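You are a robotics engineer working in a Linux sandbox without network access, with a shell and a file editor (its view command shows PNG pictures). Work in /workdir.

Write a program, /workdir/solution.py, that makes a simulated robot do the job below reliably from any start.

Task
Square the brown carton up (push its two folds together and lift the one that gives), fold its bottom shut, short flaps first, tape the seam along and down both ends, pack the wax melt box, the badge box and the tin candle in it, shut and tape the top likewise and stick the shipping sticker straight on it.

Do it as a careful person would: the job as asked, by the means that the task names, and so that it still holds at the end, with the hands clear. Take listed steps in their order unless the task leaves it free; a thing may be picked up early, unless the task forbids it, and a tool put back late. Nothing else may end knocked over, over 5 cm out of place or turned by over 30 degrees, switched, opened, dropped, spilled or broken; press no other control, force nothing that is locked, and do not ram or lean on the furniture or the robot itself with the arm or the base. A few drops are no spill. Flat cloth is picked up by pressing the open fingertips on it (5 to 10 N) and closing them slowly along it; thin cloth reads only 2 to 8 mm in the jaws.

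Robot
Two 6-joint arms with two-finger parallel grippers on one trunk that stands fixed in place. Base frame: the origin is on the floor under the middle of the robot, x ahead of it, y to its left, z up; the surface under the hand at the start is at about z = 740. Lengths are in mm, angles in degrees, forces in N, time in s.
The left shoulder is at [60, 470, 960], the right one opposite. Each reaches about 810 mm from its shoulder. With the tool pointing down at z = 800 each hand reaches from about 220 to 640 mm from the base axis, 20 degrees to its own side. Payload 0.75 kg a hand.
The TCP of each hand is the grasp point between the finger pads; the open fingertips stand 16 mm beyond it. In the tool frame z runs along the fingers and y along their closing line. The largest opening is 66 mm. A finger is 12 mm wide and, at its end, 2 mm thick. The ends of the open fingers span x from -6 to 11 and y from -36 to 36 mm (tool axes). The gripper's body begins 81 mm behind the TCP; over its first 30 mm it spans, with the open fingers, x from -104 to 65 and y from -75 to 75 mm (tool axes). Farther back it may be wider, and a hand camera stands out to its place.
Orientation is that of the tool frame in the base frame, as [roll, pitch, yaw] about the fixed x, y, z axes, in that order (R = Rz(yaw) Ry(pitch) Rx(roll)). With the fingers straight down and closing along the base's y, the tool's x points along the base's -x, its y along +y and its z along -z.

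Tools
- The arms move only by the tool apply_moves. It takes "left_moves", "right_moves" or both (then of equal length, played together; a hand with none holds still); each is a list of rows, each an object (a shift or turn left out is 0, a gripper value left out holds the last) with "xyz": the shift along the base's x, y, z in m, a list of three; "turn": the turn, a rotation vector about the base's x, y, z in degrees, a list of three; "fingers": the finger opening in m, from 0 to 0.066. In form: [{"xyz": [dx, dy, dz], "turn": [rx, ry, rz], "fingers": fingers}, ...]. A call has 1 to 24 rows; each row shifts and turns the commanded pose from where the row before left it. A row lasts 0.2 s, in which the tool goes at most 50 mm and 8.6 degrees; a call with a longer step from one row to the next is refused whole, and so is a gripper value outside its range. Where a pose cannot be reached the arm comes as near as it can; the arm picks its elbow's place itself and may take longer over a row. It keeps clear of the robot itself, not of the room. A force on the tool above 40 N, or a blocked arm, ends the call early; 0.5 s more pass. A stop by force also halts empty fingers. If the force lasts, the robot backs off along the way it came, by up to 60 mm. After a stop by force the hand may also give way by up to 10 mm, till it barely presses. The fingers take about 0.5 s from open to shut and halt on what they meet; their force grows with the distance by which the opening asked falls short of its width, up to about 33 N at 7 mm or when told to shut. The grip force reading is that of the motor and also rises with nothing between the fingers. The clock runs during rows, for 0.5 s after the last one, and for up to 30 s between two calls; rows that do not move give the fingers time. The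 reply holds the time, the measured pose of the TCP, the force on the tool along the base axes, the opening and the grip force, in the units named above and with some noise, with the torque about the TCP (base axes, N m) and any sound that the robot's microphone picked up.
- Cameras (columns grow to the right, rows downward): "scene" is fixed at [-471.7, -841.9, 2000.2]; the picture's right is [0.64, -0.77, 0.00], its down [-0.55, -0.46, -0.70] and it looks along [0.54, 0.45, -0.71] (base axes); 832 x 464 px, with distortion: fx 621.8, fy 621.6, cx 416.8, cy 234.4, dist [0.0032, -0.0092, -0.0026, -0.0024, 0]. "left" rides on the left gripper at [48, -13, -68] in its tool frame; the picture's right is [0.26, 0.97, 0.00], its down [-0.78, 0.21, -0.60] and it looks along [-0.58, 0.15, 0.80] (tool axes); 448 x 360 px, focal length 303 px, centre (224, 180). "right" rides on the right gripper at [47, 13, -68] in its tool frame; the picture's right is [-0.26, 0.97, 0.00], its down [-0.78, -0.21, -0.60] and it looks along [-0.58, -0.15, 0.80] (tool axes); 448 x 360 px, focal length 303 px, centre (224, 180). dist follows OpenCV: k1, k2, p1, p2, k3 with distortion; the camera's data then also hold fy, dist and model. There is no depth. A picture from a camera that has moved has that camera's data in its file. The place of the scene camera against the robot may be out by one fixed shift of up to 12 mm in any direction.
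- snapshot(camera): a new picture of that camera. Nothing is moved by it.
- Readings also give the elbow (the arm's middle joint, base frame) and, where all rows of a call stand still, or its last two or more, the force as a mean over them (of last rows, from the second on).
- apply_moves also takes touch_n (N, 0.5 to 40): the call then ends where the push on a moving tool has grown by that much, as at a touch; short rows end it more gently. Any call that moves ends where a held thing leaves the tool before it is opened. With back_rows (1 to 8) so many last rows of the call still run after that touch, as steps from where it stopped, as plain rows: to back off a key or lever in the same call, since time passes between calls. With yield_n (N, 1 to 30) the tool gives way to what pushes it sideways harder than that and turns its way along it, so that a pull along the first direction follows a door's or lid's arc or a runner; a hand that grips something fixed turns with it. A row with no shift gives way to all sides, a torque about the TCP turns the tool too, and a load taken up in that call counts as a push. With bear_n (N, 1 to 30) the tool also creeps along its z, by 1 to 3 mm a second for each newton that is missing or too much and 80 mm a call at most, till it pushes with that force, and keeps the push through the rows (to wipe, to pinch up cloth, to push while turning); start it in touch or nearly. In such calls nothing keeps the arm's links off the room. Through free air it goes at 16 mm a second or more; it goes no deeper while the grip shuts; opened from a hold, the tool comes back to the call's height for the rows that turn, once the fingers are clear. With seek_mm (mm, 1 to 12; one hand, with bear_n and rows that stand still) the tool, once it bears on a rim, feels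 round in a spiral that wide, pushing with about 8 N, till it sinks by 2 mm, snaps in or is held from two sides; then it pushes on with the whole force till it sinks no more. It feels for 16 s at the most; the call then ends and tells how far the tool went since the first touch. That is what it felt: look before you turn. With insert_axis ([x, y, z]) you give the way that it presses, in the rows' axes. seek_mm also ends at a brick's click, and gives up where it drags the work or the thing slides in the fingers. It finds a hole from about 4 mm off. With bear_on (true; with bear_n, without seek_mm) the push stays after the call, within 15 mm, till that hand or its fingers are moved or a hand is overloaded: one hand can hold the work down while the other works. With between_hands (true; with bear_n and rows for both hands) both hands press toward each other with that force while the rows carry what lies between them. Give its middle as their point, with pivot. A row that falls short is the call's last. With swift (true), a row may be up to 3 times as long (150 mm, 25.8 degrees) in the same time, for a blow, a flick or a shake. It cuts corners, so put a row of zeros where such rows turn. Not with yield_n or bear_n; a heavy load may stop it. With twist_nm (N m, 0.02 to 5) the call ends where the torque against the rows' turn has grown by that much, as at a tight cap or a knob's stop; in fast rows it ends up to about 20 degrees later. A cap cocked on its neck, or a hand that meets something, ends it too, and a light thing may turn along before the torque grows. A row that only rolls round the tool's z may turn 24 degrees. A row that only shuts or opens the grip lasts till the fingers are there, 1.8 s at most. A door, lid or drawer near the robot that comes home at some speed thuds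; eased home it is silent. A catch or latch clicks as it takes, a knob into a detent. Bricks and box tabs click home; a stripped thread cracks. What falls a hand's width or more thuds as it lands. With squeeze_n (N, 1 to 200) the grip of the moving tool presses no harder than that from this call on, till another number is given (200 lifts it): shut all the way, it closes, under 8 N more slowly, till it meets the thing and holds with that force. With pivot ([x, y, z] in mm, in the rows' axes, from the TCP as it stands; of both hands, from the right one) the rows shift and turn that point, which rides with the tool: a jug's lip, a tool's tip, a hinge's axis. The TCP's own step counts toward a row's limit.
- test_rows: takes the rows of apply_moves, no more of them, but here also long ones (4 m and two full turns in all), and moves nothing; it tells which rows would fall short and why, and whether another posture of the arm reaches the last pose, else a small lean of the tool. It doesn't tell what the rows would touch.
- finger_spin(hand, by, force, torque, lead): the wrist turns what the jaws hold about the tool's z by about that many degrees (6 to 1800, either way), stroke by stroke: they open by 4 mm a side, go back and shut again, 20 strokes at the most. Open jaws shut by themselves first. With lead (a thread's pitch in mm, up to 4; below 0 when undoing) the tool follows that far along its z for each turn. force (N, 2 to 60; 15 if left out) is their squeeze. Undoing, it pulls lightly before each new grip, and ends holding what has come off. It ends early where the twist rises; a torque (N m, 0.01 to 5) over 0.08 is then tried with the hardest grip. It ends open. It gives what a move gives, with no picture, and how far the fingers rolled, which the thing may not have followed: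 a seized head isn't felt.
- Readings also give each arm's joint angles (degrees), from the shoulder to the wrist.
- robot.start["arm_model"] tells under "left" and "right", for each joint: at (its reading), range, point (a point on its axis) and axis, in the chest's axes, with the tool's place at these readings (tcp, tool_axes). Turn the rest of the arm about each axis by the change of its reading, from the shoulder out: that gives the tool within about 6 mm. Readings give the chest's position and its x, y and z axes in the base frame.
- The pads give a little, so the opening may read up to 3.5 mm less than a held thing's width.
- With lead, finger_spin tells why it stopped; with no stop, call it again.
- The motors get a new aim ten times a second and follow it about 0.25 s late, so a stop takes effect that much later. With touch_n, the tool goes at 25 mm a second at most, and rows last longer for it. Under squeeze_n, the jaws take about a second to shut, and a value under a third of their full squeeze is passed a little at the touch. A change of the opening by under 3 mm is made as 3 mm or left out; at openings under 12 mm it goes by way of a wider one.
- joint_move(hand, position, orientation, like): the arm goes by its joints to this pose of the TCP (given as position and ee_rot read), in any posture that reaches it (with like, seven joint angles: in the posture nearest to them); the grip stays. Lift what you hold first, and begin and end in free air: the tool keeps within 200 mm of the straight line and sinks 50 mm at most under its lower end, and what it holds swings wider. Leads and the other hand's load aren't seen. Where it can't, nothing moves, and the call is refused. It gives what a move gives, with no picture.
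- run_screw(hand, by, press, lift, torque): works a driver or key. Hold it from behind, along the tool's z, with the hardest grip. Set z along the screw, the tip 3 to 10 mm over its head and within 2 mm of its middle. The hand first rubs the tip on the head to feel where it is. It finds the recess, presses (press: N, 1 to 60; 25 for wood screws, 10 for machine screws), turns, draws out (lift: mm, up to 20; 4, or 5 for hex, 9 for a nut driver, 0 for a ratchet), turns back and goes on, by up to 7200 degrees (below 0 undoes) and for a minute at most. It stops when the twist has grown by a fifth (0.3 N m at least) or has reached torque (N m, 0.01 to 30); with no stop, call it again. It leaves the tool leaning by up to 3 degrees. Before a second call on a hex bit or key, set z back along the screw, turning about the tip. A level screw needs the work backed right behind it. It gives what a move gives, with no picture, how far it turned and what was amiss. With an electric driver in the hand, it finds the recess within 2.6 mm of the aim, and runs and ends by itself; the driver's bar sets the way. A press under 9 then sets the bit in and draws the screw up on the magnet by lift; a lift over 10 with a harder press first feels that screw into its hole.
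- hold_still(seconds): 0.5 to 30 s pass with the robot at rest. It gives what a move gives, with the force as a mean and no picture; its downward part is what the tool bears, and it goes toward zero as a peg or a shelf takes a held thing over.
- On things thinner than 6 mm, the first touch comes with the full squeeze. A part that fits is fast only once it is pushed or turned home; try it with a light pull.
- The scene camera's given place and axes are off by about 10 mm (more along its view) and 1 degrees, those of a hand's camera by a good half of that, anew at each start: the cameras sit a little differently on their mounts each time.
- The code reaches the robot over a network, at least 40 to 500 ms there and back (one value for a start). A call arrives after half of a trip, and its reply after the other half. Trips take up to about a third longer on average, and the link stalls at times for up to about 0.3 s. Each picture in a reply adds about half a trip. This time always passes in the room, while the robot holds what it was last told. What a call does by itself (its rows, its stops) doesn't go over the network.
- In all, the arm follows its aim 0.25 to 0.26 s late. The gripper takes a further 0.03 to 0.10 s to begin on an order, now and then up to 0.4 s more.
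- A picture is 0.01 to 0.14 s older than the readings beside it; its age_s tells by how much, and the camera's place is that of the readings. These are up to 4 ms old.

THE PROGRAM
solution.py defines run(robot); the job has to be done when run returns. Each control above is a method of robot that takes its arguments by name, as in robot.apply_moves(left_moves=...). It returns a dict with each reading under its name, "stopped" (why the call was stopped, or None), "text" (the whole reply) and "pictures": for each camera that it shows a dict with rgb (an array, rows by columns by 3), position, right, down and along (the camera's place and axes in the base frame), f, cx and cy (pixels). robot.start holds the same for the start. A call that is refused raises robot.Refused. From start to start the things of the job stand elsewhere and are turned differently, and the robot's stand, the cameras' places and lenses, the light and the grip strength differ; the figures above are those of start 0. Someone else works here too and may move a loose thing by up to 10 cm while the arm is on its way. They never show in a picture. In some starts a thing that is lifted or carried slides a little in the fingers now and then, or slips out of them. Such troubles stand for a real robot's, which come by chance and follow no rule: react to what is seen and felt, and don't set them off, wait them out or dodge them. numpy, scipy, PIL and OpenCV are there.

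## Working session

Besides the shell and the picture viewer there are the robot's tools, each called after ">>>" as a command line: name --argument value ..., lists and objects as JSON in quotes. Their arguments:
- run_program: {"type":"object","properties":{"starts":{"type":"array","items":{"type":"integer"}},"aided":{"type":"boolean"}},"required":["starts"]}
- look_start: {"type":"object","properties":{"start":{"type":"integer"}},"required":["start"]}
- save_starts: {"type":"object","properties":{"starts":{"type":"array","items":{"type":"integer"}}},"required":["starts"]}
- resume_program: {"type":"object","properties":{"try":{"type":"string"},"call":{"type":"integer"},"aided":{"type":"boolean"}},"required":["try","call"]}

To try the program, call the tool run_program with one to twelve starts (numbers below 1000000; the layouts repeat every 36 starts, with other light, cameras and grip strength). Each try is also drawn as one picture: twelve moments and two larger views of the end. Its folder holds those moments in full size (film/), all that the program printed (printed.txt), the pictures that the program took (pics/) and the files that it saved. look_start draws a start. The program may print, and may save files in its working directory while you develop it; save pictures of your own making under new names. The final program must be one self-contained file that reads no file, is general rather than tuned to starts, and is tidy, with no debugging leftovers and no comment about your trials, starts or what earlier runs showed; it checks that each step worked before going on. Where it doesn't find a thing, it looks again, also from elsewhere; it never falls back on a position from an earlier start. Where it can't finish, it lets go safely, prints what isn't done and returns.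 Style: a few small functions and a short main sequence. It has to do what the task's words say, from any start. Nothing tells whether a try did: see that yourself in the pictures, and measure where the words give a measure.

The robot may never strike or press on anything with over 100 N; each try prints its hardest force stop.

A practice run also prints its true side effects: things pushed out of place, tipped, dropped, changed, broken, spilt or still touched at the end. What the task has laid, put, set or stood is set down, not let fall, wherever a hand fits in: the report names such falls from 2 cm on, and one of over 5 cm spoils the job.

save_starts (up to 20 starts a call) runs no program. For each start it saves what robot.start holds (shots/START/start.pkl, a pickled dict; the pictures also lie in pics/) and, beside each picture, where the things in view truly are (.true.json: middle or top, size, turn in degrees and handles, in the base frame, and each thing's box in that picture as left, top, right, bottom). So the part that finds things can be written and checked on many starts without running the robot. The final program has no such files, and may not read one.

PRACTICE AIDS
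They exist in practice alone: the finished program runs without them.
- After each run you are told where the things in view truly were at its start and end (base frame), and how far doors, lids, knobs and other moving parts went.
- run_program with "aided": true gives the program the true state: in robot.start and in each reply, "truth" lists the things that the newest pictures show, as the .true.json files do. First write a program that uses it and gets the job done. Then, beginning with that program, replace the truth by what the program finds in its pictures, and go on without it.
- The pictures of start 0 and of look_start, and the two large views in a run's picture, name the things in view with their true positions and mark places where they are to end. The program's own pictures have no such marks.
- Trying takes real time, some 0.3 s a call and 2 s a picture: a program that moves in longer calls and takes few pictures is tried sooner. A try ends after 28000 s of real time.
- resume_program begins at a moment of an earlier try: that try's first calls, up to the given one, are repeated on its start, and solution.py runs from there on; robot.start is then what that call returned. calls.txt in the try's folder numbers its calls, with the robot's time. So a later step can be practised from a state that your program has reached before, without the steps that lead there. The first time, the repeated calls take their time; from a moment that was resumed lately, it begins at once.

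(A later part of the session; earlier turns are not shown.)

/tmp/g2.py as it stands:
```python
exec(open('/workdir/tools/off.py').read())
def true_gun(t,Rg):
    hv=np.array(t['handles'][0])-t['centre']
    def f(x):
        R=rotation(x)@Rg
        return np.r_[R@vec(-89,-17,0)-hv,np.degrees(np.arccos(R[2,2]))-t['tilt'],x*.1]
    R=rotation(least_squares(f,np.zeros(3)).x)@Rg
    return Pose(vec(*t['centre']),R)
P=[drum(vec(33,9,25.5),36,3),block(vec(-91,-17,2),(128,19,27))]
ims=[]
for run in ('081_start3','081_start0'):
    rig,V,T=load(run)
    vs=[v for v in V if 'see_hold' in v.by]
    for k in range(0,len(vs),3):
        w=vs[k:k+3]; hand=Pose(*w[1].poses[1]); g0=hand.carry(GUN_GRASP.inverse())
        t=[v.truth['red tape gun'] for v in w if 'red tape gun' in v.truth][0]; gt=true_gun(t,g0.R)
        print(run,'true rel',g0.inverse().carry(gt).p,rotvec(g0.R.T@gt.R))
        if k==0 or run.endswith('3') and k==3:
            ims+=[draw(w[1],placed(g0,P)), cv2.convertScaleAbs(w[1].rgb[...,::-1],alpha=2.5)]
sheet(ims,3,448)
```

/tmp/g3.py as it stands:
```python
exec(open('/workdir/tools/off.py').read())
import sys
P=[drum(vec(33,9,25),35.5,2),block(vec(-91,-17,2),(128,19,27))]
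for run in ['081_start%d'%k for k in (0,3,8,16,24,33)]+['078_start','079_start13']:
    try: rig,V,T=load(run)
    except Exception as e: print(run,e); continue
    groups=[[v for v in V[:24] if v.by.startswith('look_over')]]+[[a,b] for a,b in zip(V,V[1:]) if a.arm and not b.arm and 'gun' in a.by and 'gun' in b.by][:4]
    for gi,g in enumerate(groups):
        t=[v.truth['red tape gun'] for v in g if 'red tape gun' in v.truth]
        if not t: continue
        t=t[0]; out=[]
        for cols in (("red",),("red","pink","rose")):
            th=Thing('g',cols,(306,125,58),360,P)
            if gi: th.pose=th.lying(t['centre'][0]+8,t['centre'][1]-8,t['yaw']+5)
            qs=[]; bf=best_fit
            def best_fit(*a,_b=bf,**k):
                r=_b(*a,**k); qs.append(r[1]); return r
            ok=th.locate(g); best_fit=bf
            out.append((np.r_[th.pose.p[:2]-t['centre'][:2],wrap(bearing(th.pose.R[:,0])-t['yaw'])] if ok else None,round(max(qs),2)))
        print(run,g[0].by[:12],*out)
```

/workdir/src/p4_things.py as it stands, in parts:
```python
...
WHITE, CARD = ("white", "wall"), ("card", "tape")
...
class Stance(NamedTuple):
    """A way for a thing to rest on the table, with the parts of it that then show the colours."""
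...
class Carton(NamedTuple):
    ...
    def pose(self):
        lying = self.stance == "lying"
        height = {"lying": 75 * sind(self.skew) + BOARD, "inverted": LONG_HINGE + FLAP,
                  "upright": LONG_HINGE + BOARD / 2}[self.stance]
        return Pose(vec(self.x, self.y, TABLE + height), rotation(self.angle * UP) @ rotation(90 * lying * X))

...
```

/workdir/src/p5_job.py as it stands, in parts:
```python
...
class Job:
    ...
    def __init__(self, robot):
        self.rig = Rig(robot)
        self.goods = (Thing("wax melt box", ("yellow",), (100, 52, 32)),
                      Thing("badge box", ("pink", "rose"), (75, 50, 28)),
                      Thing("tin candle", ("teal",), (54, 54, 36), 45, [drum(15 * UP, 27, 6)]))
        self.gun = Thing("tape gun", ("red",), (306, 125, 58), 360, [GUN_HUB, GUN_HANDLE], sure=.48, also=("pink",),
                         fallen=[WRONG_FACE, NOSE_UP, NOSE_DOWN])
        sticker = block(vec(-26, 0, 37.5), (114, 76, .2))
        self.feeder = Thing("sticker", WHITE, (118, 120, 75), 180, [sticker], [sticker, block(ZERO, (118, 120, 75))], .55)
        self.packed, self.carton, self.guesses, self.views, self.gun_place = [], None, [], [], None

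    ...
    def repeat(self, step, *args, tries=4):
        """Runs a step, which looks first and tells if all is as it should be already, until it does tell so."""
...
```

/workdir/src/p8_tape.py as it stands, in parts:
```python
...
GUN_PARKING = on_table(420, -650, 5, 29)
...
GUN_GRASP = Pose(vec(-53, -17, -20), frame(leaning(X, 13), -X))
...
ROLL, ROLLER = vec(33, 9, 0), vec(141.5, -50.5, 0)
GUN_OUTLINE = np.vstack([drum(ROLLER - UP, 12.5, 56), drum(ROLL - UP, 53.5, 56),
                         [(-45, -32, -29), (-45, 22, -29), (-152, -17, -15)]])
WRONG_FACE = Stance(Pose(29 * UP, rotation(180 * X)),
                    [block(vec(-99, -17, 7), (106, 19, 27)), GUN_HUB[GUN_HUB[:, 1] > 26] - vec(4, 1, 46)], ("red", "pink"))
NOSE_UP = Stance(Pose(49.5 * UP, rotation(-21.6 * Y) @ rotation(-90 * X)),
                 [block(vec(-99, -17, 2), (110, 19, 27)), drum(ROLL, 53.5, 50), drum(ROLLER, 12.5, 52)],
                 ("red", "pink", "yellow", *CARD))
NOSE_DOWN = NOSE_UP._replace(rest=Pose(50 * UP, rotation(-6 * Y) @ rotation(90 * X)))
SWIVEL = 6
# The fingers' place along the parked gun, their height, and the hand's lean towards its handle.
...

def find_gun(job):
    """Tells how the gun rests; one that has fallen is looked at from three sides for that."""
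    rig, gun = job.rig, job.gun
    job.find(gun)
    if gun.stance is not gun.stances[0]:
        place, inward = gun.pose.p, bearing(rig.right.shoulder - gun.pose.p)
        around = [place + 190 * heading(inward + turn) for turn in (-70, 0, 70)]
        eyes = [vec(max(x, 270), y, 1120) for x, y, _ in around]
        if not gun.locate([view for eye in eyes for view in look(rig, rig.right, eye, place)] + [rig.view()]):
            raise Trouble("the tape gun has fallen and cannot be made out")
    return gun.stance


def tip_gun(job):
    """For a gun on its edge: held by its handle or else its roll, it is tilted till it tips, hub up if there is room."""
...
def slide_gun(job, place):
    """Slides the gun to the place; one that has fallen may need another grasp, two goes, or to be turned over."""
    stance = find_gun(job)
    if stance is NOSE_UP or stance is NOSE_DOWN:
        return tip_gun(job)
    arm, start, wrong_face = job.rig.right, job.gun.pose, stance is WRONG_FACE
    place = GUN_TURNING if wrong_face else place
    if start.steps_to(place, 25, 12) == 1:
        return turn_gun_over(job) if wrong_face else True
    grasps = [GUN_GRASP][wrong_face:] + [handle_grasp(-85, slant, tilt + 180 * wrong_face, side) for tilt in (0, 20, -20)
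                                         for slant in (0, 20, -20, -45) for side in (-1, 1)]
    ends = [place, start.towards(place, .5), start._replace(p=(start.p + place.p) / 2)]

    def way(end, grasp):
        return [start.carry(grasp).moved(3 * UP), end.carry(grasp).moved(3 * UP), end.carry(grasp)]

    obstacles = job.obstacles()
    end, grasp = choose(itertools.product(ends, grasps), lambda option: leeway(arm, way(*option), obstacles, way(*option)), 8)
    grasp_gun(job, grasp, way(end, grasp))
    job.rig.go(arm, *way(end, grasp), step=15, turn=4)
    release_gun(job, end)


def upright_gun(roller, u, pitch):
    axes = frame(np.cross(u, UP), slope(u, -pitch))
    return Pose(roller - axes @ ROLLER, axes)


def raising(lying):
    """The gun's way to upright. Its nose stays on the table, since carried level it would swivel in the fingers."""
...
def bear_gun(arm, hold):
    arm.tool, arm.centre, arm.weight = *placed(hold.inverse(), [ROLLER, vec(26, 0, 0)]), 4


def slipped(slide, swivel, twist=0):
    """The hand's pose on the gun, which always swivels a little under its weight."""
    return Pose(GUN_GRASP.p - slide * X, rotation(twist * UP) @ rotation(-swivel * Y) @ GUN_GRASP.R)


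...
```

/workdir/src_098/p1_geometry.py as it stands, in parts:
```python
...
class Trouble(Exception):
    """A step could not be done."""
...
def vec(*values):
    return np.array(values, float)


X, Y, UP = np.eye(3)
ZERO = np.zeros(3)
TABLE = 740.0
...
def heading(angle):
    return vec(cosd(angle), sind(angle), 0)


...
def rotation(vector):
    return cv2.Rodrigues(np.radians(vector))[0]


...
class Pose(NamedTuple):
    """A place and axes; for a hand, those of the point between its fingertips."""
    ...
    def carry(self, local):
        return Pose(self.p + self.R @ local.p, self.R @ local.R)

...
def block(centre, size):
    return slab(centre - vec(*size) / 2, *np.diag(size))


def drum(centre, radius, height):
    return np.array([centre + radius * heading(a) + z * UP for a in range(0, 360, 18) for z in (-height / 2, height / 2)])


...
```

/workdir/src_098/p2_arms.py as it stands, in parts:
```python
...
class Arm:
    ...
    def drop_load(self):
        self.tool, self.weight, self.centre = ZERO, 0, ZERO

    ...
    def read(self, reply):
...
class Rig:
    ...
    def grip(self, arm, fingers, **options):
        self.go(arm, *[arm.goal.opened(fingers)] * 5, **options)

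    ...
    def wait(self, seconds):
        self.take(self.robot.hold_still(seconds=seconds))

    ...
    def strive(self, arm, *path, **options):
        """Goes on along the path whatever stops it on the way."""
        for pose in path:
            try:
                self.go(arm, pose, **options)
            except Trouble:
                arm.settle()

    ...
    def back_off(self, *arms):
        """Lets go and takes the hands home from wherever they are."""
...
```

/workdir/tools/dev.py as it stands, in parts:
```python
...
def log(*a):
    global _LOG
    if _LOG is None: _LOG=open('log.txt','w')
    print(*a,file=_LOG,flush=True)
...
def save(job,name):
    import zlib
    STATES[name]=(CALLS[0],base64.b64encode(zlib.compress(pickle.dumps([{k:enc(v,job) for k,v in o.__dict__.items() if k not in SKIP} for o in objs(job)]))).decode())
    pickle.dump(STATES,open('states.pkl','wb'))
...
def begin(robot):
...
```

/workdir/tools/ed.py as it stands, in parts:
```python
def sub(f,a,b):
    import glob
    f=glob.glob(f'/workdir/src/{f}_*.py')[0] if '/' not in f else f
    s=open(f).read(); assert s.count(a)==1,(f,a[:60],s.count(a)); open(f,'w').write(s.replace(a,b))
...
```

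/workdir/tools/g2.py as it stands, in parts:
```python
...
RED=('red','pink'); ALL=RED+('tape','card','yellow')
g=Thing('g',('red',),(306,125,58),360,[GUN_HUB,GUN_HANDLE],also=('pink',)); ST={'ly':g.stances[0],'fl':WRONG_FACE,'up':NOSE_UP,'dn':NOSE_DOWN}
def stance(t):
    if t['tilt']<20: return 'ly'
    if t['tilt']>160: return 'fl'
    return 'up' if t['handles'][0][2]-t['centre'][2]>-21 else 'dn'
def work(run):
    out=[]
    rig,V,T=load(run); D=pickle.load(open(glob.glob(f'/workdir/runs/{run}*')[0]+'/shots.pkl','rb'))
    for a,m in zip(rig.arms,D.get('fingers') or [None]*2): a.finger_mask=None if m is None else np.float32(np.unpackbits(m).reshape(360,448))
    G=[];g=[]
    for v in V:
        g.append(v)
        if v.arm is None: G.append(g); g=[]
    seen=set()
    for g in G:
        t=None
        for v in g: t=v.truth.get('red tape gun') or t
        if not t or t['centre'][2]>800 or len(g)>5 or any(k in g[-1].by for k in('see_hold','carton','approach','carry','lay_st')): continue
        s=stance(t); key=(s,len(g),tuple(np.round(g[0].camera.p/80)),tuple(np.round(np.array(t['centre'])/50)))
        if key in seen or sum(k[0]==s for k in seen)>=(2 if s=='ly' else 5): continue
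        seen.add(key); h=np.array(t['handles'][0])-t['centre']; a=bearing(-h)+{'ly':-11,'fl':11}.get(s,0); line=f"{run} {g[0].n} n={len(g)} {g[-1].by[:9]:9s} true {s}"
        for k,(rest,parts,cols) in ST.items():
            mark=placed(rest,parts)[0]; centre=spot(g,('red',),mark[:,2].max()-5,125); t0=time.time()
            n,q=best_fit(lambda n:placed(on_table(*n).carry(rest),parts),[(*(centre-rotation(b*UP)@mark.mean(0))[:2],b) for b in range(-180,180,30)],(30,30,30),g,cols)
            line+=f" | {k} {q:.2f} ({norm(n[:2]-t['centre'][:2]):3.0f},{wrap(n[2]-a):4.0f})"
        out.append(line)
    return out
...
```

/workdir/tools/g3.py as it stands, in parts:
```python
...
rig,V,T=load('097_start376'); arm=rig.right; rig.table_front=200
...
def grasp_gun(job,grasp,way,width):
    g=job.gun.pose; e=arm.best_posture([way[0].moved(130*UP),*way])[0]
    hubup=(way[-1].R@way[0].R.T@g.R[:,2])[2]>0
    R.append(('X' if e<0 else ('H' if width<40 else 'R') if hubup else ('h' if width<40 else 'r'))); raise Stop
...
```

```bash
cd /workdir && cat tools/ed.py && python3 - <<'E'
exec(open('/workdir/tools/ed.py').read())
sub('p8','''NOSE_UP = Stance(Pose(49.5 * UP, rotation(-21.6 * Y) @ rotation(-90 * X)),
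                 [block(vec(-99, -17, 2), (110, 19, 27)), drum(ROLL, 53.5, 50), drum(ROLLER, 12.5, 52)],
                 ("red", "pink", "yellow", *CARD))
NOSE_DOWN = NOSE_UP._replace(rest=Pose(50 * UP, rotation(-6 * Y) @ rotation(90 * X)))
''','''ON_EDGE = [Stance(Pose(height * UP, rotation(pitch * Y) @ rotation(edge * X)),
                  [block(vec(-99, -17, 2), (110, 19, 27)), drum(ROLL, 53.5, 50), drum(ROLLER, 12.5, 52)],
                  ("red", "pink", "yellow", *CARD))
           for height, pitch, edge in ((49.5, -21.6, -90), (50, -6, 90), (87, 48.4, -90))]
''')
sub('p5','fallen=[WRONG_FACE, NOSE_UP, NOSE_DOWN])','fallen=[WRONG_FACE, *ON_EDGE])')
sub('p8','''    stance = find_gun(job)
    if stance is NOSE_UP or stance is NOSE_DOWN:
        return tip_gun(job)
    arm, start, wrong_face = job.rig.right, job.gun.pose, stance is WRONG_FACE
''','''    find_gun(job)
    arm, start, wrong_face = job.rig.right, job.gun.pose, job.gun.stance is WRONG_FACE
    if abs(start.R[2, 2]) < .5:
        return tip_gun(job)
''')
sub('p8','''    """Tells how the gun rests; one that has fallen is looked at from three sides for that."""''','''    """A gun that has fallen is looked at from three sides, to make sure how it rests."""''')
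sub('p8','''        eyes = [vec(max(x, 270), y, 1120) for x, y, _ in around]''','''        eyes = [vec(max(x, 270), max(y, -600), 1120) for x, y, _ in around]''')
sub('p8','''            raise Trouble("the tape gun has fallen and cannot be made out")
    return gun.stance
''','''            raise Trouble("the tape gun has fallen and cannot be made out")
''')
E
sed -i "s/'up':NOSE_UP,'dn':NOSE_DOWN}/'up':ON_EDGE[0],'dn':ON_EDGE[1],'hu':ON_EDGE[2]}/; s/    if t\['tilt'\]>160: return 'fl'/    if t['tilt']>160: return 'fl'\n    if t['centre'][2]>810: return 'hu'/; s/t\['centre'\]\[2\]>800/t['centre'][2]>835/" tools/g2.py; grep -n "NOSE_" tools/*.py | cut -c1-120; cat tools/off.py | head -20; time python3 tools/g2.py 101_start2/ 101_start7 101_start28 101_start33 2>&1 | cut -c1-200
```

```text
def sub(f,a,b):
    import glob
    f=glob.glob(f'/workdir/src/{f}_*.py')[0] if '/' not in f else f
    s=open(f).read(); assert s.count(a)==1,(f,a[:60],s.count(a)); open(f,'w').write(s.replace(a,b))
def redo(f,name,new):
    """replace a top-level def/class (or indented method if name starts with spaces)"""
    import glob,re
    f=glob.glob(f'/workdir/src/{f}_*.py')[0] if '/' not in f else f
    L=open(f).read().split('\n'); ind=len(name)-len(name.lstrip()); pre=' '*ind
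    i=[k for k,l in enumerate(L) if l.startswith((pre+'def '+name.strip()+'(',pre+'class '+name.strip()))]; assert len(i)==1,(f,name,i); i=i[0]; j=i+1
    while j<len(L) and (not L[j].strip() or len(L[j])-len(L[j].lstrip())>ind): j+=1
    while not L[j-1].strip(): j-=1
    open(f,'w').write('\n'.join(L[:i]+(new.strip('\n').split('\n') if new else [])+L[j+(0 if new else 2-ind//4):]))
tools/g3.py:12:for st in (NOSE_UP,NOSE_DOWN):
# offline: rebuild the views of a run
import sys,glob,pickle,time,os
exec(''.join(open(f).read() for f in sorted(glob.glob('/workdir/src/p*.py'))))
np.set_printoptions(precision=1,suppress=True,linewidth=200)
class FakeRig(Rig):
    def __init__(s): 
        s.left=Arm('left',1,ZERO); s.right=Arm('right',-1,ZERO); s.arms=(s.left,s.right); s.table_front,s.table_left=170,420
def load(run):
    d=sorted(glob.glob(f'/workdir/runs/{run}*'))[0]; D=pickle.load(open(d+'/shots.pkl','rb')); rig=FakeRig(); rig.scene_error=D['scene']
    for a,(o,t,m,g) in zip(rig.arms,D['cal']): a.offsets,a.shift,a.mount,a.given_mount=o,t,Pose(*m),Pose(*g)
    V=[]; T={}
    for s in D['shots']:
        arm={'left':rig.left,'right':rig.right}.get(s['cam'])
        if arm: arm.q=s['q']; arm.opening=s['opening']
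        v=View(rig,arm,dict(s['pic'],rgb=cv2.imread(f"{d}/v{s['n']:03d}_{s['cam']}.png")[...,::-1].copy())); v.truth=s['truth']; v.n=s['n']; v.by=s['by']; v.poses=s['poses']; V.append(v)
        for k,t in v.truth.items(): T.setdefault(k,t)
    cams={None:'scene',rig.left:'left',rig.right:'right'}
    rig.table_tones={a:(D["tones"][n] if D.get("tones") else ZERO) for a,n in cams.items()}
    return rig,V,T
def draw(v,parts,col=(0,255,0),im=None):
multiprocessing.pool.RemoteTraceback: 
"""
Traceback (most recent call last):
  File "/workdir/tools/g2.py", line 13, in work
    rig,V,T=load(run); D=pickle.load(open(glob.glob(f'/workdir/runs/{run}*')[0]+'/shots.pkl','rb'))
            ~~~~^^^^^
  File "<string>", line 9, in load
NotADirectoryError: [Errno 20] Not a directory: '/workdir/runs/101_start2/calls.txt/shots.pkl'
"""

The above exception was the direct cause of the following exception:

Traceback (most recent call last):
  File "/workdir/tools/g2.py", line 34, in <module>
    for o in p.imap(work,sys.argv[1:]): print('\n'.join(o))
             ~~~~~~^^^^^^^^^^^^^^^^^^^
NotADirectoryError: [Errno 20] Not a directory: '/workdir/runs/101_start2/calls.txt/shots.pkl'
real	0m0.668s
user	0m0.632s
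sys	0m0.130s
```

```bash
cd /workdir && sed -i 's/for st in (NOSE_UP,NOSE_DOWN)/for st in ON_EDGE/' tools/g3.py && time python3 tools/g2.py 101_start2 101_start7 101_start28 101_start33 2>&1 | cut -c1-200; cat tools/g3.py
```

```text
101_start2 40 n=2 look_at<f true ly | ly 0.89 (  7,   1) | fl 0.19 (131,  68) | up 0.14 (117,  64) | dn 0.13 (144,   1) | hu 0.20 ( 26, -21)
101_start2 44 n=2 grasp_gun true ly | ly 0.90 (  7,   2) | fl 0.21 ( 66,-159) | up 0.17 (121,  86) | dn 0.12 (135,  72) | hu 0.37 ( 22,  -9)
101_start2 74 n=2 look_at<f true hu | ly 0.33 (115, -17) | fl 0.61 ( 12, -16) | up 0.54 (163, 170) | dn 0.55 (172, 167) | hu 0.54 (107, -13)
101_start2 77 n=2 look_at<f true hu | ly 0.07 (102,-103) | fl 0.33 (211,-165) | up 0.34 (100,-179) | dn 0.46 ( 19,   7) | hu 0.75 ( 10,   2)
101_start2 80 n=2 look_at<f true hu | ly 0.37 (246,  34) | fl 0.29 (308,-173) | up 0.29 (328,-158) | dn 0.31 (301,-155) | hu 0.58 (  8,   2)
101_start2 83 n=4 find_gun< true hu | ly 0.06 ( 26,-157) | fl 0.08 (138,-131) | up 0.15 ( 84,  60) | dn 0.13 ( 76,  57) | hu 0.59 (  9,   2)
101_start2 94 n=2 look_at<f true hu | ly 0.23 (107,  16) | fl 0.23 (155,-148) | up 0.36 ( 20,   8) | dn 0.28 (213,-166) | hu 0.63 (  9,   2)
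101_start7 42 n=2 look_at<f true ly | ly 0.90 (  2,   1) | fl 0.25 ( 75,-167) | up 0.12 ( 66, 178) | dn 0.16 ( 63, 173) | hu 0.30 (209,-130)
101_start7 46 n=2 grasp_gun true ly | ly 0.92 (  2,   1) | fl 0.27 ( 67,-160) | up 0.21 ( 56,-179) | dn 0.18 ( 55,-180) | hu 0.15 (151,-115)
101_start7 114 n=2 look_at<f true up | ly 0.13 ( 96, -31) | fl 0.28 (191,-169) | up 0.63 (  2,   1) | dn 0.50 (  5,   1) | hu 0.19 ( 41,  97)
101_start7 117 n=2 look_at<f true up | ly 0.12 ( 97, -31) | fl 0.47 (192,-166) | up 0.65 (  1,   1) | dn 0.34 (  7,  -2) | hu 0.31 (167,  24)
101_start7 120 n=4 find_gun< true up | ly 0.14 ( 94, -40) | fl 0.30 (183, 170) | up 0.66 (  0,   1) | dn 0.38 (  6,   0) | hu 0.12 ( 41, 124)
101_start7 128 n=2 grasp_gun true up | ly 0.11 ( 64, 128) | fl 0.41 (  9,   4) | up 0.54 (  6,   1) | dn 0.44 (  5,  -0) | hu 0.26 ( 50, 104)
101_start7 141 n=2 look_at<f true fl | ly 0.16 ( 67, 170) | fl 0.77 (  3,   2) | up 0.30 ( 22, -18) | dn 0.21 ( 25, -20) | hu 0.17 (240,-178)
101_start7 144 n=2 look_at<f true fl | ly 0.15 ( 43, 161) | fl 0.76 (  7,   3) | up 0.28 ( 31, -21) | dn 0.22 (195,-175) | hu 0.11 (243, -58)
101_start7 147 n=4 find_gun< true fl | ly 0.10 (110, -46) | fl 0.74 (  1,   0) | up 0.17 (  4, -10) | dn 0.14 (  2, -10) | hu 0.13 (234, 172)
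101_start7 155 n=2 grasp_gun true fl | ly 0.12 ( 43, 162) | fl 0.89 (  3,   1) | up 0.28 ( 11,  -2) | dn 0.39 ( 13,  -4) | hu 0.25 (105,  56)
101_start7 165 n=2 look_at<f true fl | ly 0.17 ( 40, 163) | fl 0.73 (  3,   1) | up 0.20 ( 26, -18) | dn 0.18 (197,-175) | hu 0.11 ( 95,  57)
101_start7 244 n=2 look_at<f true up | ly 0.10 ( 97, -31) | fl 0.24 (182,-168) | up 0.78 (  2,   2) | dn 0.53 (  4,  -1) | hu 0.46 ( 51,-177)
101_start28 44 n=2 look_at<f true ly | ly 0.89 (  1,   1) | fl 0.26 ( 77,-144) | up 0.14 ( 71,-178) | dn 0.15 ( 88, 143) | hu 0.19 (  7, -22)
101_start28 48 n=2 grasp_gun true ly | ly 0.90 (  1,   1) | fl 0.13 (132,  92) | up 0.19 ( 58,-180) | dn 0.11 ( 82, 130) | hu 0.37 ( 15, -11)
101_start28 110 n=2 look_at<f true up | ly 0.16 ( 67, 170) | fl 0.41 (191, 177) | up 0.69 (  3,   2) | dn 0.56 (  4,  -0) | hu 0.32 ( 20, -14)
101_start28 113 n=2 look_at<f true up | ly 0.08 ( 91, -33) | fl 0.25 (197,-175) | up 0.68 (  1,   0) | dn 0.42 (  7,  -2) | hu 0.34 (  7, 177)
101_start28 116 n=4 find_gun< true up | ly 0.15 ( 96, -35) | fl 0.41 (182, 172) | up 0.65 (  2,   2) | dn 0.34 (  8,   0) | hu 0.08 ( 25, -37)
101_start28 124 n=2 grasp_gun true up | ly 0.16 ( 23,-175) | fl 0.38 ( 25,   3) | up 0.54 (  3,   2) | dn 0.43 (  9,   3) | hu 0.19 ( 68,-176)
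101_start28 137 n=2 look_at<f true fl | ly 0.10 ( 59, 162) | fl 0.56 (  0,   0) | up 0.13 ( 16, -15) | dn 0.12 ( 18, -19) | hu 0.13 ( 42, 150)
101_start28 143 n=4 find_gun< true fl | ly 0.08 ( 42, 139) | fl 0.71 (  1,  -0) | up 0.15 (214,-177) | dn 0.16 (191,-177) | hu 0.07 ( 57,  47)
101_start28 151 n=2 grasp_gun true fl | ly 0.08 ( 44, 161) | fl 0.87 (  2,   0) | up 0.36 ( 12,  -3) | dn 0.57 ( 12,  -5) | hu 0.27 (723,-102)
101_start28 161 n=2 look_at<f true fl | ly 0.11 ( 59, 165) | fl 0.69 (  5,   1) | up 0.17 (  4, -11) | dn 0.16 ( 24, -20) | hu 0.17 ( 44,  25)
101_start28 164 n=4 find_gun< true fl | ly 0.07 (113, -41) | fl 0.76 (  1,   0) | up 0.16 (  9, -12) | dn 0.13 (  6, -12) | hu 0.05 ( 62,  22)
101_start33 42 n=2 look_at<f true ly | ly 0.90 (  1,   1) | fl 0.20 ( 72,-156) | up 0.14 ( 57,-178) | dn 0.11 (116,  85) | hu 0.23 ( 20, -23)
101_start33 46 n=2 grasp_gun true ly | ly 0.90 (  1,   2) | fl 0.12 (126, 111) | up 0.20 ( 57,-179) | dn 0.13 (127,  87) | hu 0.41 ( 11,  -3)
101_start33 109 n=2 look_at<f true up | ly 0.37 (132,  53) | fl 0.29 ( 27,  -5) | up 0.67 (  1,   2) | dn 0.32 ( 16,  -7) | hu 0.41 ( 20, -20)
101_start33 112 n=2 look_at<f true up | ly 0.12 ( 95, -34) | fl 0.26 (182, 164) | up 0.66 (  0,   1) | dn 0.41 (  6,  -1) | hu 0.25 ( 28,-167)
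101_start33 115 n=4 find_gun< true up | ly 0.17 ( 22, 179) | fl 0.42 (195, 172) | up 0.71 (  2,   2) | dn 0.35 (  8,   0) | hu 0.09 ( 30, -46)
101_start33 123 n=2 grasp_gun true up | ly 0.09 ( 39,-174) | fl 0.38 ( 27,   3) | up 0.47 (  2,   2) | dn 0.39 (  9,   3) | hu 0.18 ( 67, 179)
101_start33 136 n=2 look_at<f true fl | ly 0.10 ( 76, 161) | fl 0.55 (  2,  -1) | up 0.11 (  8, -12) | dn 0.15 ( 23, -20) | hu 0.17 ( 35, 165)
101_start33 142 n=4 find_gun< true fl | ly 0.09 ( 43, 141) | fl 0.72 (  2,  -1) | up 0.10 (  8,  -5) | dn 0.17 ( 19,  -1) | hu 0.08 ( 45,  30)
101_start33 150 n=2 grasp_gun true fl | ly 0.07 ( 59, 173) | fl 0.87 (  2,   1) | up 0.37 ( 12,  -2) | dn 0.52 ( 12,  -4) | hu 0.28 (381, 130)
101_start33 160 n=2 look_at<f true fl | ly 0.12 ( 59, 165) | fl 0.67 (  4,   1) | up 0.19 (  3, -10) | dn 0.16 ( 25, -21) | hu 0.17 ( 45,  25)
101_start33 163 n=4 find_gun< true fl | ly 0.08 (115, -38) | fl 0.68 (  4,   2) | up 0.17 (  7, -11) | dn 0.16 ( 25, -22) | hu 0.06 ( 59,  26)
101_start33 240 n=2 look_at<f true up | ly 0.05 (119,  20) | fl 0.34 ( 48, -14) | up 0.59 (  2,  -0) | dn 0.54 (  4,  -0) | hu 0.45 ( 39,   4)
exec(open('/workdir/tools/off.py').read())
import collections
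rig,V,T=load('097_start376'); arm=rig.right; rig.table_front=200
class J: pass
job=J(); job.rig=rig; job.gun=J(); job.obstacles=lambda:cKDTree(cloud(Carton(370,-110,-1,90,90,90,90,90,'upright').parts()))
arm.home=vec(360,-400,1030); R=[]
class Stop(Exception): pass
def grasp_gun(job,grasp,way,width):
    g=job.gun.pose; e=arm.best_posture([way[0].moved(130*UP),*way])[0]
    hubup=(way[-1].R@way[0].R.T@g.R[:,2])[2]>0
    R.append(('X' if e<0 else ('H' if width<40 else 'R') if hubup else ('h' if width<40 else 'r'))); raise Stop
for st in ON_EDGE:
  for y in (-700,-600,-500,-400,-300):
    row=[]
    for x in (300,400,500,580):
        R.clear()
        for a in range(0,360,45):
            job.gun.pose=on_table(x,y,a).carry(st.rest)
            try: tip_gun(job)
            except Stop: pass
        row.append(''.join(R))
    print(y,*row)
  print()
real	1m27.716s
user	2m48.282s
sys	0m1.201s
```

```bash
cd /workdir && python3 tools/g3.py | tail -6; cat > tools/x15.py <<'E'

def run(robot):
    job=begin(robot); rig=job.rig; arm=rig.right; t0=time.time()
    job.repeat(find_everything,tries=1); save(job,'clear_the_bench')
    rng=np.random.default_rng(int(abs(job.gun.pose.p[0]*7)))
    job.repeat(slide_gun,GUN_PARKING,tries=9)
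    for k in range(2):
        if time.time()-t0>520: break
        grasp_gun(job,GUN_GRASP,[p.carry(GUN_GRASP) for p in raising(job.gun.pose)[:2]])
        way=raising(job.gun.pose); last=way[-1]; az=(-55,-25)[k]
        for pitch in (90,100,110,120,130):
            R=upright_gun(ZERO,heading(az),pitch).R
            way.append(Pose(vec(last.p[0]-20,last.p[1]-20,TABLE+(25 if pitch<130 else 10)-(GUN_OUTLINE@R[2]).min()),R))
        fresh=slipped(0,SWIVEL); bear_gun(arm,fresh)
        rig.strive(arm,*[p.carry(fresh) for p in way[1:]],step=20,turn=5)
        rig.grip(arm,45); arm.drop_load(); rig.wait(1); rig.back_off(arm); job.gun.pose=way[0]
        c0=CALLS[0]; log(f'==== drop {k} call {c0}')
        try: job.repeat(slide_gun,GUN_PARKING,tries=9); log(f'==== recovered in {CALLS[0]-c0} calls, real {time.time()-t0:.0f}')
        except Trouble as e: log('==== FAILED',e); break
E
tools/bd x=x15
```

```text
-700 HRRHHrhh HhhHHHHH hrXXXXHH hXXrRXXH
-600 HHHHHrhh HRhHHHRH HhhXXHHH HhXXRXHH
-500 HHHhhhhh HHRhhHRH HhhhhHHH HhhXrXHH
-400 HHHhhhhh HHRhhrrH HHhhhXHH HhhXrXXH
-300 HHHhhhXX HHRhhhXH HHhhXrHX HXhXXXXX
```

>>> run_program --starts '[28,33,30]' --aided true

```text
start 28: the program ran to its end; ended at 339 s after 228 calls; force stops 0; side effects: none; picture: runs/102_start28/film.png
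truly, at the start (base frame, mm): wax melt box middle [441.0, 173.0, 756.0], turned 15.0 degrees; brown carton inside top [419.0, 8.0, 818.0], turned -114.0 degrees; badge box middle [280.0, 281.0, 754.0], turned -30.0 degrees; tin candle middle [431.0, 325.0, 758.0], turned -141.0 degrees; shipping sticker middle [521.0, 297.0, 815.0], turned -92.0 degrees; brown carton back bottom flap middle [317.0, -110.0, 751.0], turned to 0.0 degrees (shut 90.0, open 0.0); label feeder middle [547.0, 296.0, 777.0], turned -92.0 degrees; brown carton left bottom flap middle [395.0, 52.0, 748.0], turned to 0.0 degrees (shut 90.0, open 0.0); brown carton right bottom flap middle [308.0, -139.0, 744.0], turned to -0.0 degrees (shut 90.0, open 0.0); brown carton front bottom flap middle [379.0, 26.0, 742.0], turned to 0.0 degrees (shut 90.0, open 0.0); brown carton back wall middle [398.0, -147.0, 751.0], turned to 178.0 degrees (shut 90.0, open 0.0); brown carton right wall middle [385.0, -174.0, 744.0], turned to 2.0 degrees (shut 90.0, open 0.0); brown carton left wall middle [472.0, 17.0, 748.0], turned to 2.0 degrees (shut 90.0, open 0.0); brown carton back top flap middle [479.0, -183.0, 751.0], turned to 0.0 degrees (shut 90.0, open 0.0); brown carton right top flap middle [463.0, -209.0, 744.0], turned to -0.0 degrees (shut 90.0, open 0.0); brown carton front top flap middle [541.0, -47.0, 742.0], turned to 0.0 degrees (shut 90.0, open 0.0)
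truly, at the end (base frame, mm): brown carton middle [460.0, -10.0, 742.0], turned -114.0 degrees; wax melt box middle [441.0, 173.0, 756.0], turned 15.0 degrees; brown carton inside top [419.0, 8.0, 818.0], turned -114.0 degrees; badge box middle [280.0, 281.0, 754.0], turned -30.0 degrees; tin candle middle [431.0, 325.0, 758.0], turned -141.0 degrees; shipping sticker middle [521.0, 297.0, 815.0], turned -92.0 degrees; red tape gun middle [424.0, -646.0, 769.0], turned 8.0 degrees; label feeder middle [547.0, 296.0, 777.0], turned -92.0 degrees; brown carton left bottom flap middle [395.0, 52.0, 748.0], turned to 0.0 degrees (shut 90.0, open 0.0); brown carton front bottom flap middle [379.0, 26.0, 742.0], turned to 0.0 degrees (shut 90.0, open 0.0); brown carton left wall middle [472.0, 17.0, 748.0], turned to 2.0 degrees (shut 90.0, open 0.0)
truly, parts that move: brown carton back bottom flap turns from 90 (shut) to 0 (open) degrees: 0 at the start, 0 to 0 on the way, 0 at the end; brown carton left bottom flap turns from 90 (shut) to 0 (open) degrees: 0 at the start, 0 to 0 on the way, 0 at the end; brown carton right bottom flap turns from 90 (shut) to 0 (open) degrees: -0 at the start, -0 to -0 on the way, -0 at the end; brown carton front bottom flap turns from 90 (shut) to 0 (open) degrees: 0 at the start, 0 to 0 on the way, 0 at the end; brown carton back wall turns from 90 (shut) to 0 (open) degrees: 178 at the start, 178 to 178 on the way, 178 at the end; brown carton right wall turns from 90 (shut) to 0 (open) degrees: 2 at the start, 2 to 2 on the way, 2 at the end; brown carton left wall turns from 90 (shut) to 0 (open) degrees: 2 at the start, 2 to 2 on the way, 2 at the end; brown carton back top flap turns from 90 (shut) to 0 (open) degrees: 0 at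 the start, 0 to 0 on the way, 0 at the end

start 33: the program ran to its end; ended at 357 s after 251 calls; force stops 0; side effects: none; picture: runs/102_start33/film.png
truly, at the start (base frame, mm): brown carton middle [469.0, -5.0, 742.0], turned -90.0 degrees; wax melt box middle [469.0, 180.0, 756.0], turned 0.0 degrees; brown carton inside top [424.0, -5.0, 818.0], turned -90.0 degrees; badge box middle [612.0, 133.0, 754.0], turned 179.0 degrees; tin candle middle [457.0, 272.0, 758.0], turned 40.0 degrees; shipping sticker middle [554.0, 290.0, 815.0], turned -90.0 degrees; brown carton front bottom flap middle [380.0, -5.0, 742.0], turned to 0.0 degrees (shut 90.0, open 0.0); brown carton back bottom flap middle [380.0, -155.0, 751.0], turned to 0.0 degrees (shut 90.0, open 0.0); brown carton left bottom flap middle [384.0, 25.0, 748.0], turned to 0.0 degrees (shut 90.0, open 0.0); label feeder middle [580.0, 290.0, 777.0], turned -90.0 degrees; brown carton right bottom flap middle [384.0, -185.0, 744.0], turned to -0.0 degrees (shut 90.0, open 0.0); brown carton left wall middle [469.0, 25.0, 748.0], turned to 2.0 degrees (shut 90.0, open 0.0); brown carton back wall middle [469.0, -155.0, 751.0], turned to 178.0 degrees (shut 90.0, open 0.0); brown carton right wall middle [469.0, -185.0, 744.0], turned to 2.0 degrees (shut 90.0, open 0.0); brown carton left top flap middle [554.0, 25.0, 748.0], turned to 0.0 degrees (shut 90.0, open 0.0); brown carton front top flap middle [558.0, -5.0, 742.0], turned to 0.0 degrees (shut 90.0, open 0.0)
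truly, at the end (base frame, mm): brown carton middle [469.0, -5.0, 742.0], turned -90.0 degrees; wax melt box middle [469.0, 180.0, 756.0], turned 0.0 degrees; brown carton inside top [424.0, -5.0, 818.0], turned -90.0 degrees; badge box middle [612.0, 133.0, 754.0], turned 179.0 degrees; tin candle middle [457.0, 272.0, 758.0], turned 40.0 degrees; shipping sticker middle [554.0, 290.0, 815.0], turned -90.0 degrees; red tape gun middle [426.0, -660.0, 769.0], turned 4.0 degrees; brown carton left bottom flap middle [384.0, 25.0, 748.0], turned to 0.0 degrees (shut 90.0, open 0.0); label feeder middle [580.0, 290.0, 777.0], turned -90.0 degrees; brown carton left wall middle [469.0, 25.0, 748.0], turned to 2.0 degrees (shut 90.0, open 0.0); brown carton front bottom flap middle [380.0, -5.0, 742.0], turned to 0.0 degrees (shut 90.0, open 0.0); brown carton left top flap middle [554.0, 25.0, 748.0], turned to 0.0 degrees (shut 90.0, open 0.0); brown carton front top flap middle [558.0, -5.0, 742.0], turned to 0.0 degrees (shut 90.0, open 0.0)
truly, parts that move: brown carton front bottom flap turns from 90 (shut) to 0 (open) degrees: 0 at the start, 0 to 0 on the way, 0 at the end; brown carton back bottom flap turns from 90 (shut) to 0 (open) degrees: 0 at the start, 0 to 0 on the way, 0 at the end; brown carton left bottom flap turns from 90 (shut) to 0 (open) degrees: 0 at the start, 0 to 0 on the way, 0 at the end; brown carton right bottom flap turns from 90 (shut) to 0 (open) degrees: -0 at the start, -0 to -0 on the way, -0 at the end; brown carton left wall turns from 90 (shut) to 0 (open) degrees: 2 at the start, 2 to 2 on the way, 2 at the end; brown carton back wall turns from 90 (shut) to 0 (open) degrees: 178 at the start, 178 to 178 on the way, 178 at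 the end; brown carton right wall turns from 90 (shut) to 0 (open) degrees: 2 at the start, 2 to 2 on the way, 2 at the end; brown carton left top flap turns from 90 (shut) to 0 (open) degrees: 0 at the start, 0 to 0 on the way, 0 at the end

start 30: the program ran to its end; ended at 342 s after 228 calls; force stops 0; side effects: none; picture: runs/102_start30/film.png
truly, at the start (base frame, mm): brown carton middle [322.0, 21.0, 742.0], turned -2.0 degrees; wax melt box middle [407.0, 177.0, 756.0], turned -1.0 degrees; brown carton inside top [320.0, -24.0, 818.0], turned -2.0 degrees; badge box middle [416.0, 284.0, 754.0], turned 15.0 degrees; tin candle middle [243.0, 237.0, 758.0], turned 110.0 degrees; shipping sticker middle [559.0, 210.0, 815.0], turned -91.0 degrees; brown carton left wall middle [292.0, 22.0, 748.0], turned to 2.0 degrees (shut 90.0, open 0.0); brown carton left bottom flap middle [289.0, -63.0, 748.0], turned to 0.0 degrees (shut 90.0, open 0.0); brown carton front bottom flap middle [319.0, -68.0, 742.0], turned to 0.0 degrees (shut 90.0, open 0.0); brown carton back wall middle [472.0, 15.0, 751.0], turned to 178.0 degrees (shut 90.0, open 0.0); brown carton back bottom flap middle [468.0, -74.0, 751.0], turned to 0.0 degrees (shut 90.0, open 0.0); brown carton left top flap middle [295.0, 107.0, 748.0], turned to 0.0 degrees (shut 90.0, open 0.0); brown carton front top flap middle [326.0, 109.0, 742.0], turned to 0.0 degrees (shut 90.0, open 0.0); brown carton back top flap middle [475.0, 104.0, 751.0], turned to 0.0 degrees (shut 90.0, open 0.0); red tape gun middle [379.0, -330.0, 769.0], turned 9.0 degrees; label feeder middle [585.0, 210.0, 777.0], turned -91.0 degrees
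truly, at the end (base frame, mm): brown carton middle [322.0, 21.0, 742.0], turned -2.0 degrees; wax melt box middle [407.0, 177.0, 756.0], turned -1.0 degrees; badge box middle [416.0, 284.0, 754.0], turned 15.0 degrees; tin candle middle [243.0, 237.0, 758.0], turned 110.0 degrees; shipping sticker middle [559.0, 210.0, 815.0], turned -91.0 degrees; red tape gun middle [440.0, -660.0, 769.0], turned 3.0 degrees; brown carton left top flap middle [295.0, 107.0, 748.0], turned to 0.0 degrees (shut 90.0, open 0.0); brown carton front top flap middle [326.0, 109.0, 742.0], turned to 0.0 degrees (shut 90.0, open 0.0); brown carton back top flap middle [475.0, 104.0, 751.0], turned to 0.0 degrees (shut 90.0, open 0.0); brown carton left wall middle [292.0, 22.0, 748.0], turned to 2.0 degrees (shut 90.0, open 0.0); label feeder middle [585.0, 210.0, 777.0], turned -91.0 degrees; brown carton back wall middle [472.0, 15.0, 751.0], turned to 178.0 degrees (shut 90.0, open 0.0); brown carton left bottom flap middle [289.0, -63.0, 748.0], turned to 0.0 degrees (shut 90.0, open 0.0); brown carton front bottom flap middle [319.0, -68.0, 742.0], turned to 0.0 degrees (shut 90.0, open 0.0); brown carton back bottom flap middle [468.0, -74.0, 751.0], turned to 0.0 degrees (shut 90.0, open 0.0)
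truly, parts that move: brown carton left wall turns from 90 (shut) to 0 (open) degrees: 2 at the start, 2 to 2 on the way, 2 at the end; brown carton left bottom flap turns from 90 (shut) to 0 (open) degrees: 0 at the start, 0 to 0 on the way, 0 at the end; brown carton front bottom flap turns from 90 (shut) to 0 (open) degrees: 0 at the start, 0 to 0 on the way, 0 at the end; brown carton back wall turns from 90 (shut) to 0 (open) degrees: 178 at the start, 178 to 178 on the way, 178 at the end; brown carton back bottom flap turns from 90 (shut) to 0 (open) degrees: 0 at the start, 0 to 0 on the way, 0 at the end; brown carton left top flap turns from 90 (shut) to 0 (open) degrees: 0 at the start, 0 to 0 on the way, 0 at the end; brown carton front top flap turns from 90 (shut) to 0 (open) degrees: 0 at the start, 0 to 0 on the way, 0 at the end; brown carton back top flap turns from 90 (shut) to 0 (open) degrees: 0 at the start, 0 to 0 on the way, 0 at the end
```

```bash
cd /workdir && for s in 28 33 30; do echo "=========== $s"; sed -n '/==== drop 0/,$p' runs/102_start$s/log.txt | grep -E '====|TROUBLE|find_gun|tip_gun|turn_gun_over' | cut -c1-150 | head -24; done; cat tools/mockall; cat tools/mc
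```

```text
=========== 28
==== drop 0 call 89
  ## [114] find_gun tape gun 429.7 -596.1 123.4 1.1 6.7 | true ([428.0, -595.0, 827.0], 123.0, 90)
[122] tip_gun r 481.4 -551.7 808.5 e -1.8 2.9 -8.1 F -6 0 0 P 0 0 0  op 53.6 q 1 58 56 -25 110 58
  ## TROUBLE a move was stopped: out of reach
==== recovered in 60 calls, real 367
==== drop 1 call 179
  ## [195] find_gun tape gun 424.7 -594.9 149.2 0.8 6.5 | true ([422.0, -594.0, 827.0], 149.0, 90)
[203] tip_gun r 535.7 -505.6 863.9 e -0.6 6.8 -6.0 F -6 0 0 P 0 0 0  op 33.6 q 11 55 50 -37 109 39
  ## TROUBLE a place is out of reach
  ## TROUBLE a place is out of reach
==== recovered in 49 calls, real 512
=========== 33
==== drop 0 call 87
  ## [100] find_gun tape gun 431.9 -599.2 121.3 1.7 6.6 | true ([430.0, -601.0, 827.0], 120.0, 90)
[108] tip_gun r 485.9 -555.3 814.8 e -0.9 4.5 -1.8 F -6 -2 -3 P 0 0 0  op 53.6 q 0 58 54 -26 111 58
  ## TROUBLE a move was stopped: out of reach
  ## TROUBLE a place is out of reach
==== recovered in 47 calls, real 324
==== drop 1 call 164
  ## [180] find_gun tape gun 424.9 -595.6 151.7 0.5 6.6 | true ([423.0, -597.0, 827.0], 151.0, 90)
[188] tip_gun r 532.1 -503.4 865.4 e -0.7 4.9 -4.6 F -6 -1 0 P 0 0 0  op 33.8 q 12 52 56 -38 105 39
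  ## TROUBLE the right hand has no proper hold
  ## TROUBLE the right hand has no proper hold
==== recovered in 87 calls, real 520
=========== 30
==== drop 0 call 87
  ## [100] find_gun tape gun 426.2 -595.6 120.4 1.1 6.7 | true ([435.0, -597.0, 827.0], 120.0, 90)
[108] tip_gun r 481.6 -554.7 811.9 e -0.2 2.2 -4.7 F -6 0 0 P 0 0 0  op 53.6 q -2 59 53 -21 111 60
  ## TROUBLE a place is out of reach
  ## TROUBLE a place is out of reach
==== recovered in 46 calls, real 340
==== drop 1 call 163
  ## [176] find_gun tape gun 424.6 -588.9 151.4 0.6 6.5 | true ([433.0, -591.0, 827.0], 150.0, 90)
[184] tip_gun r 532.8 -499.3 863.2 e -0.1 2.9 -6.8 F -5 -1 1 P 0 0 0  op 33.8 q 10 54 52 -33 106 41
  ## TROUBLE a place is out of reach
  ## TROUBLE the right hand has no proper hold
==== recovered in 65 calls, real 510
#!/bin/bash
cd /workdir; (python3 tools/mock.py "$@" $(seq 0 17) > /tmp/m1.txt 2>&1 &  python3 tools/mock.py "$@" $(seq 18 35) > /tmp/m2.txt 2>&1; wait); cat /tmp/m1.txt /tmp/m2.txt | grep -v '^[0-9]* [0-9]*s$' | tr -s ' ' | tr -d '.'
#!/bin/bash
for n in "$@"; do NOISE=$n /workdir/tools/mockall | grep -v ' place ' | grep -v twist | awk '/^[0-9]+ [0-9]+s/{s=$1;next} /FAIL/{print;next} {print s,$0}' | grep -E 'FAIL|ease -|ease 0|feeder [0-2] |feeder -|platform (-|0)' | cut -c1-150; done
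```

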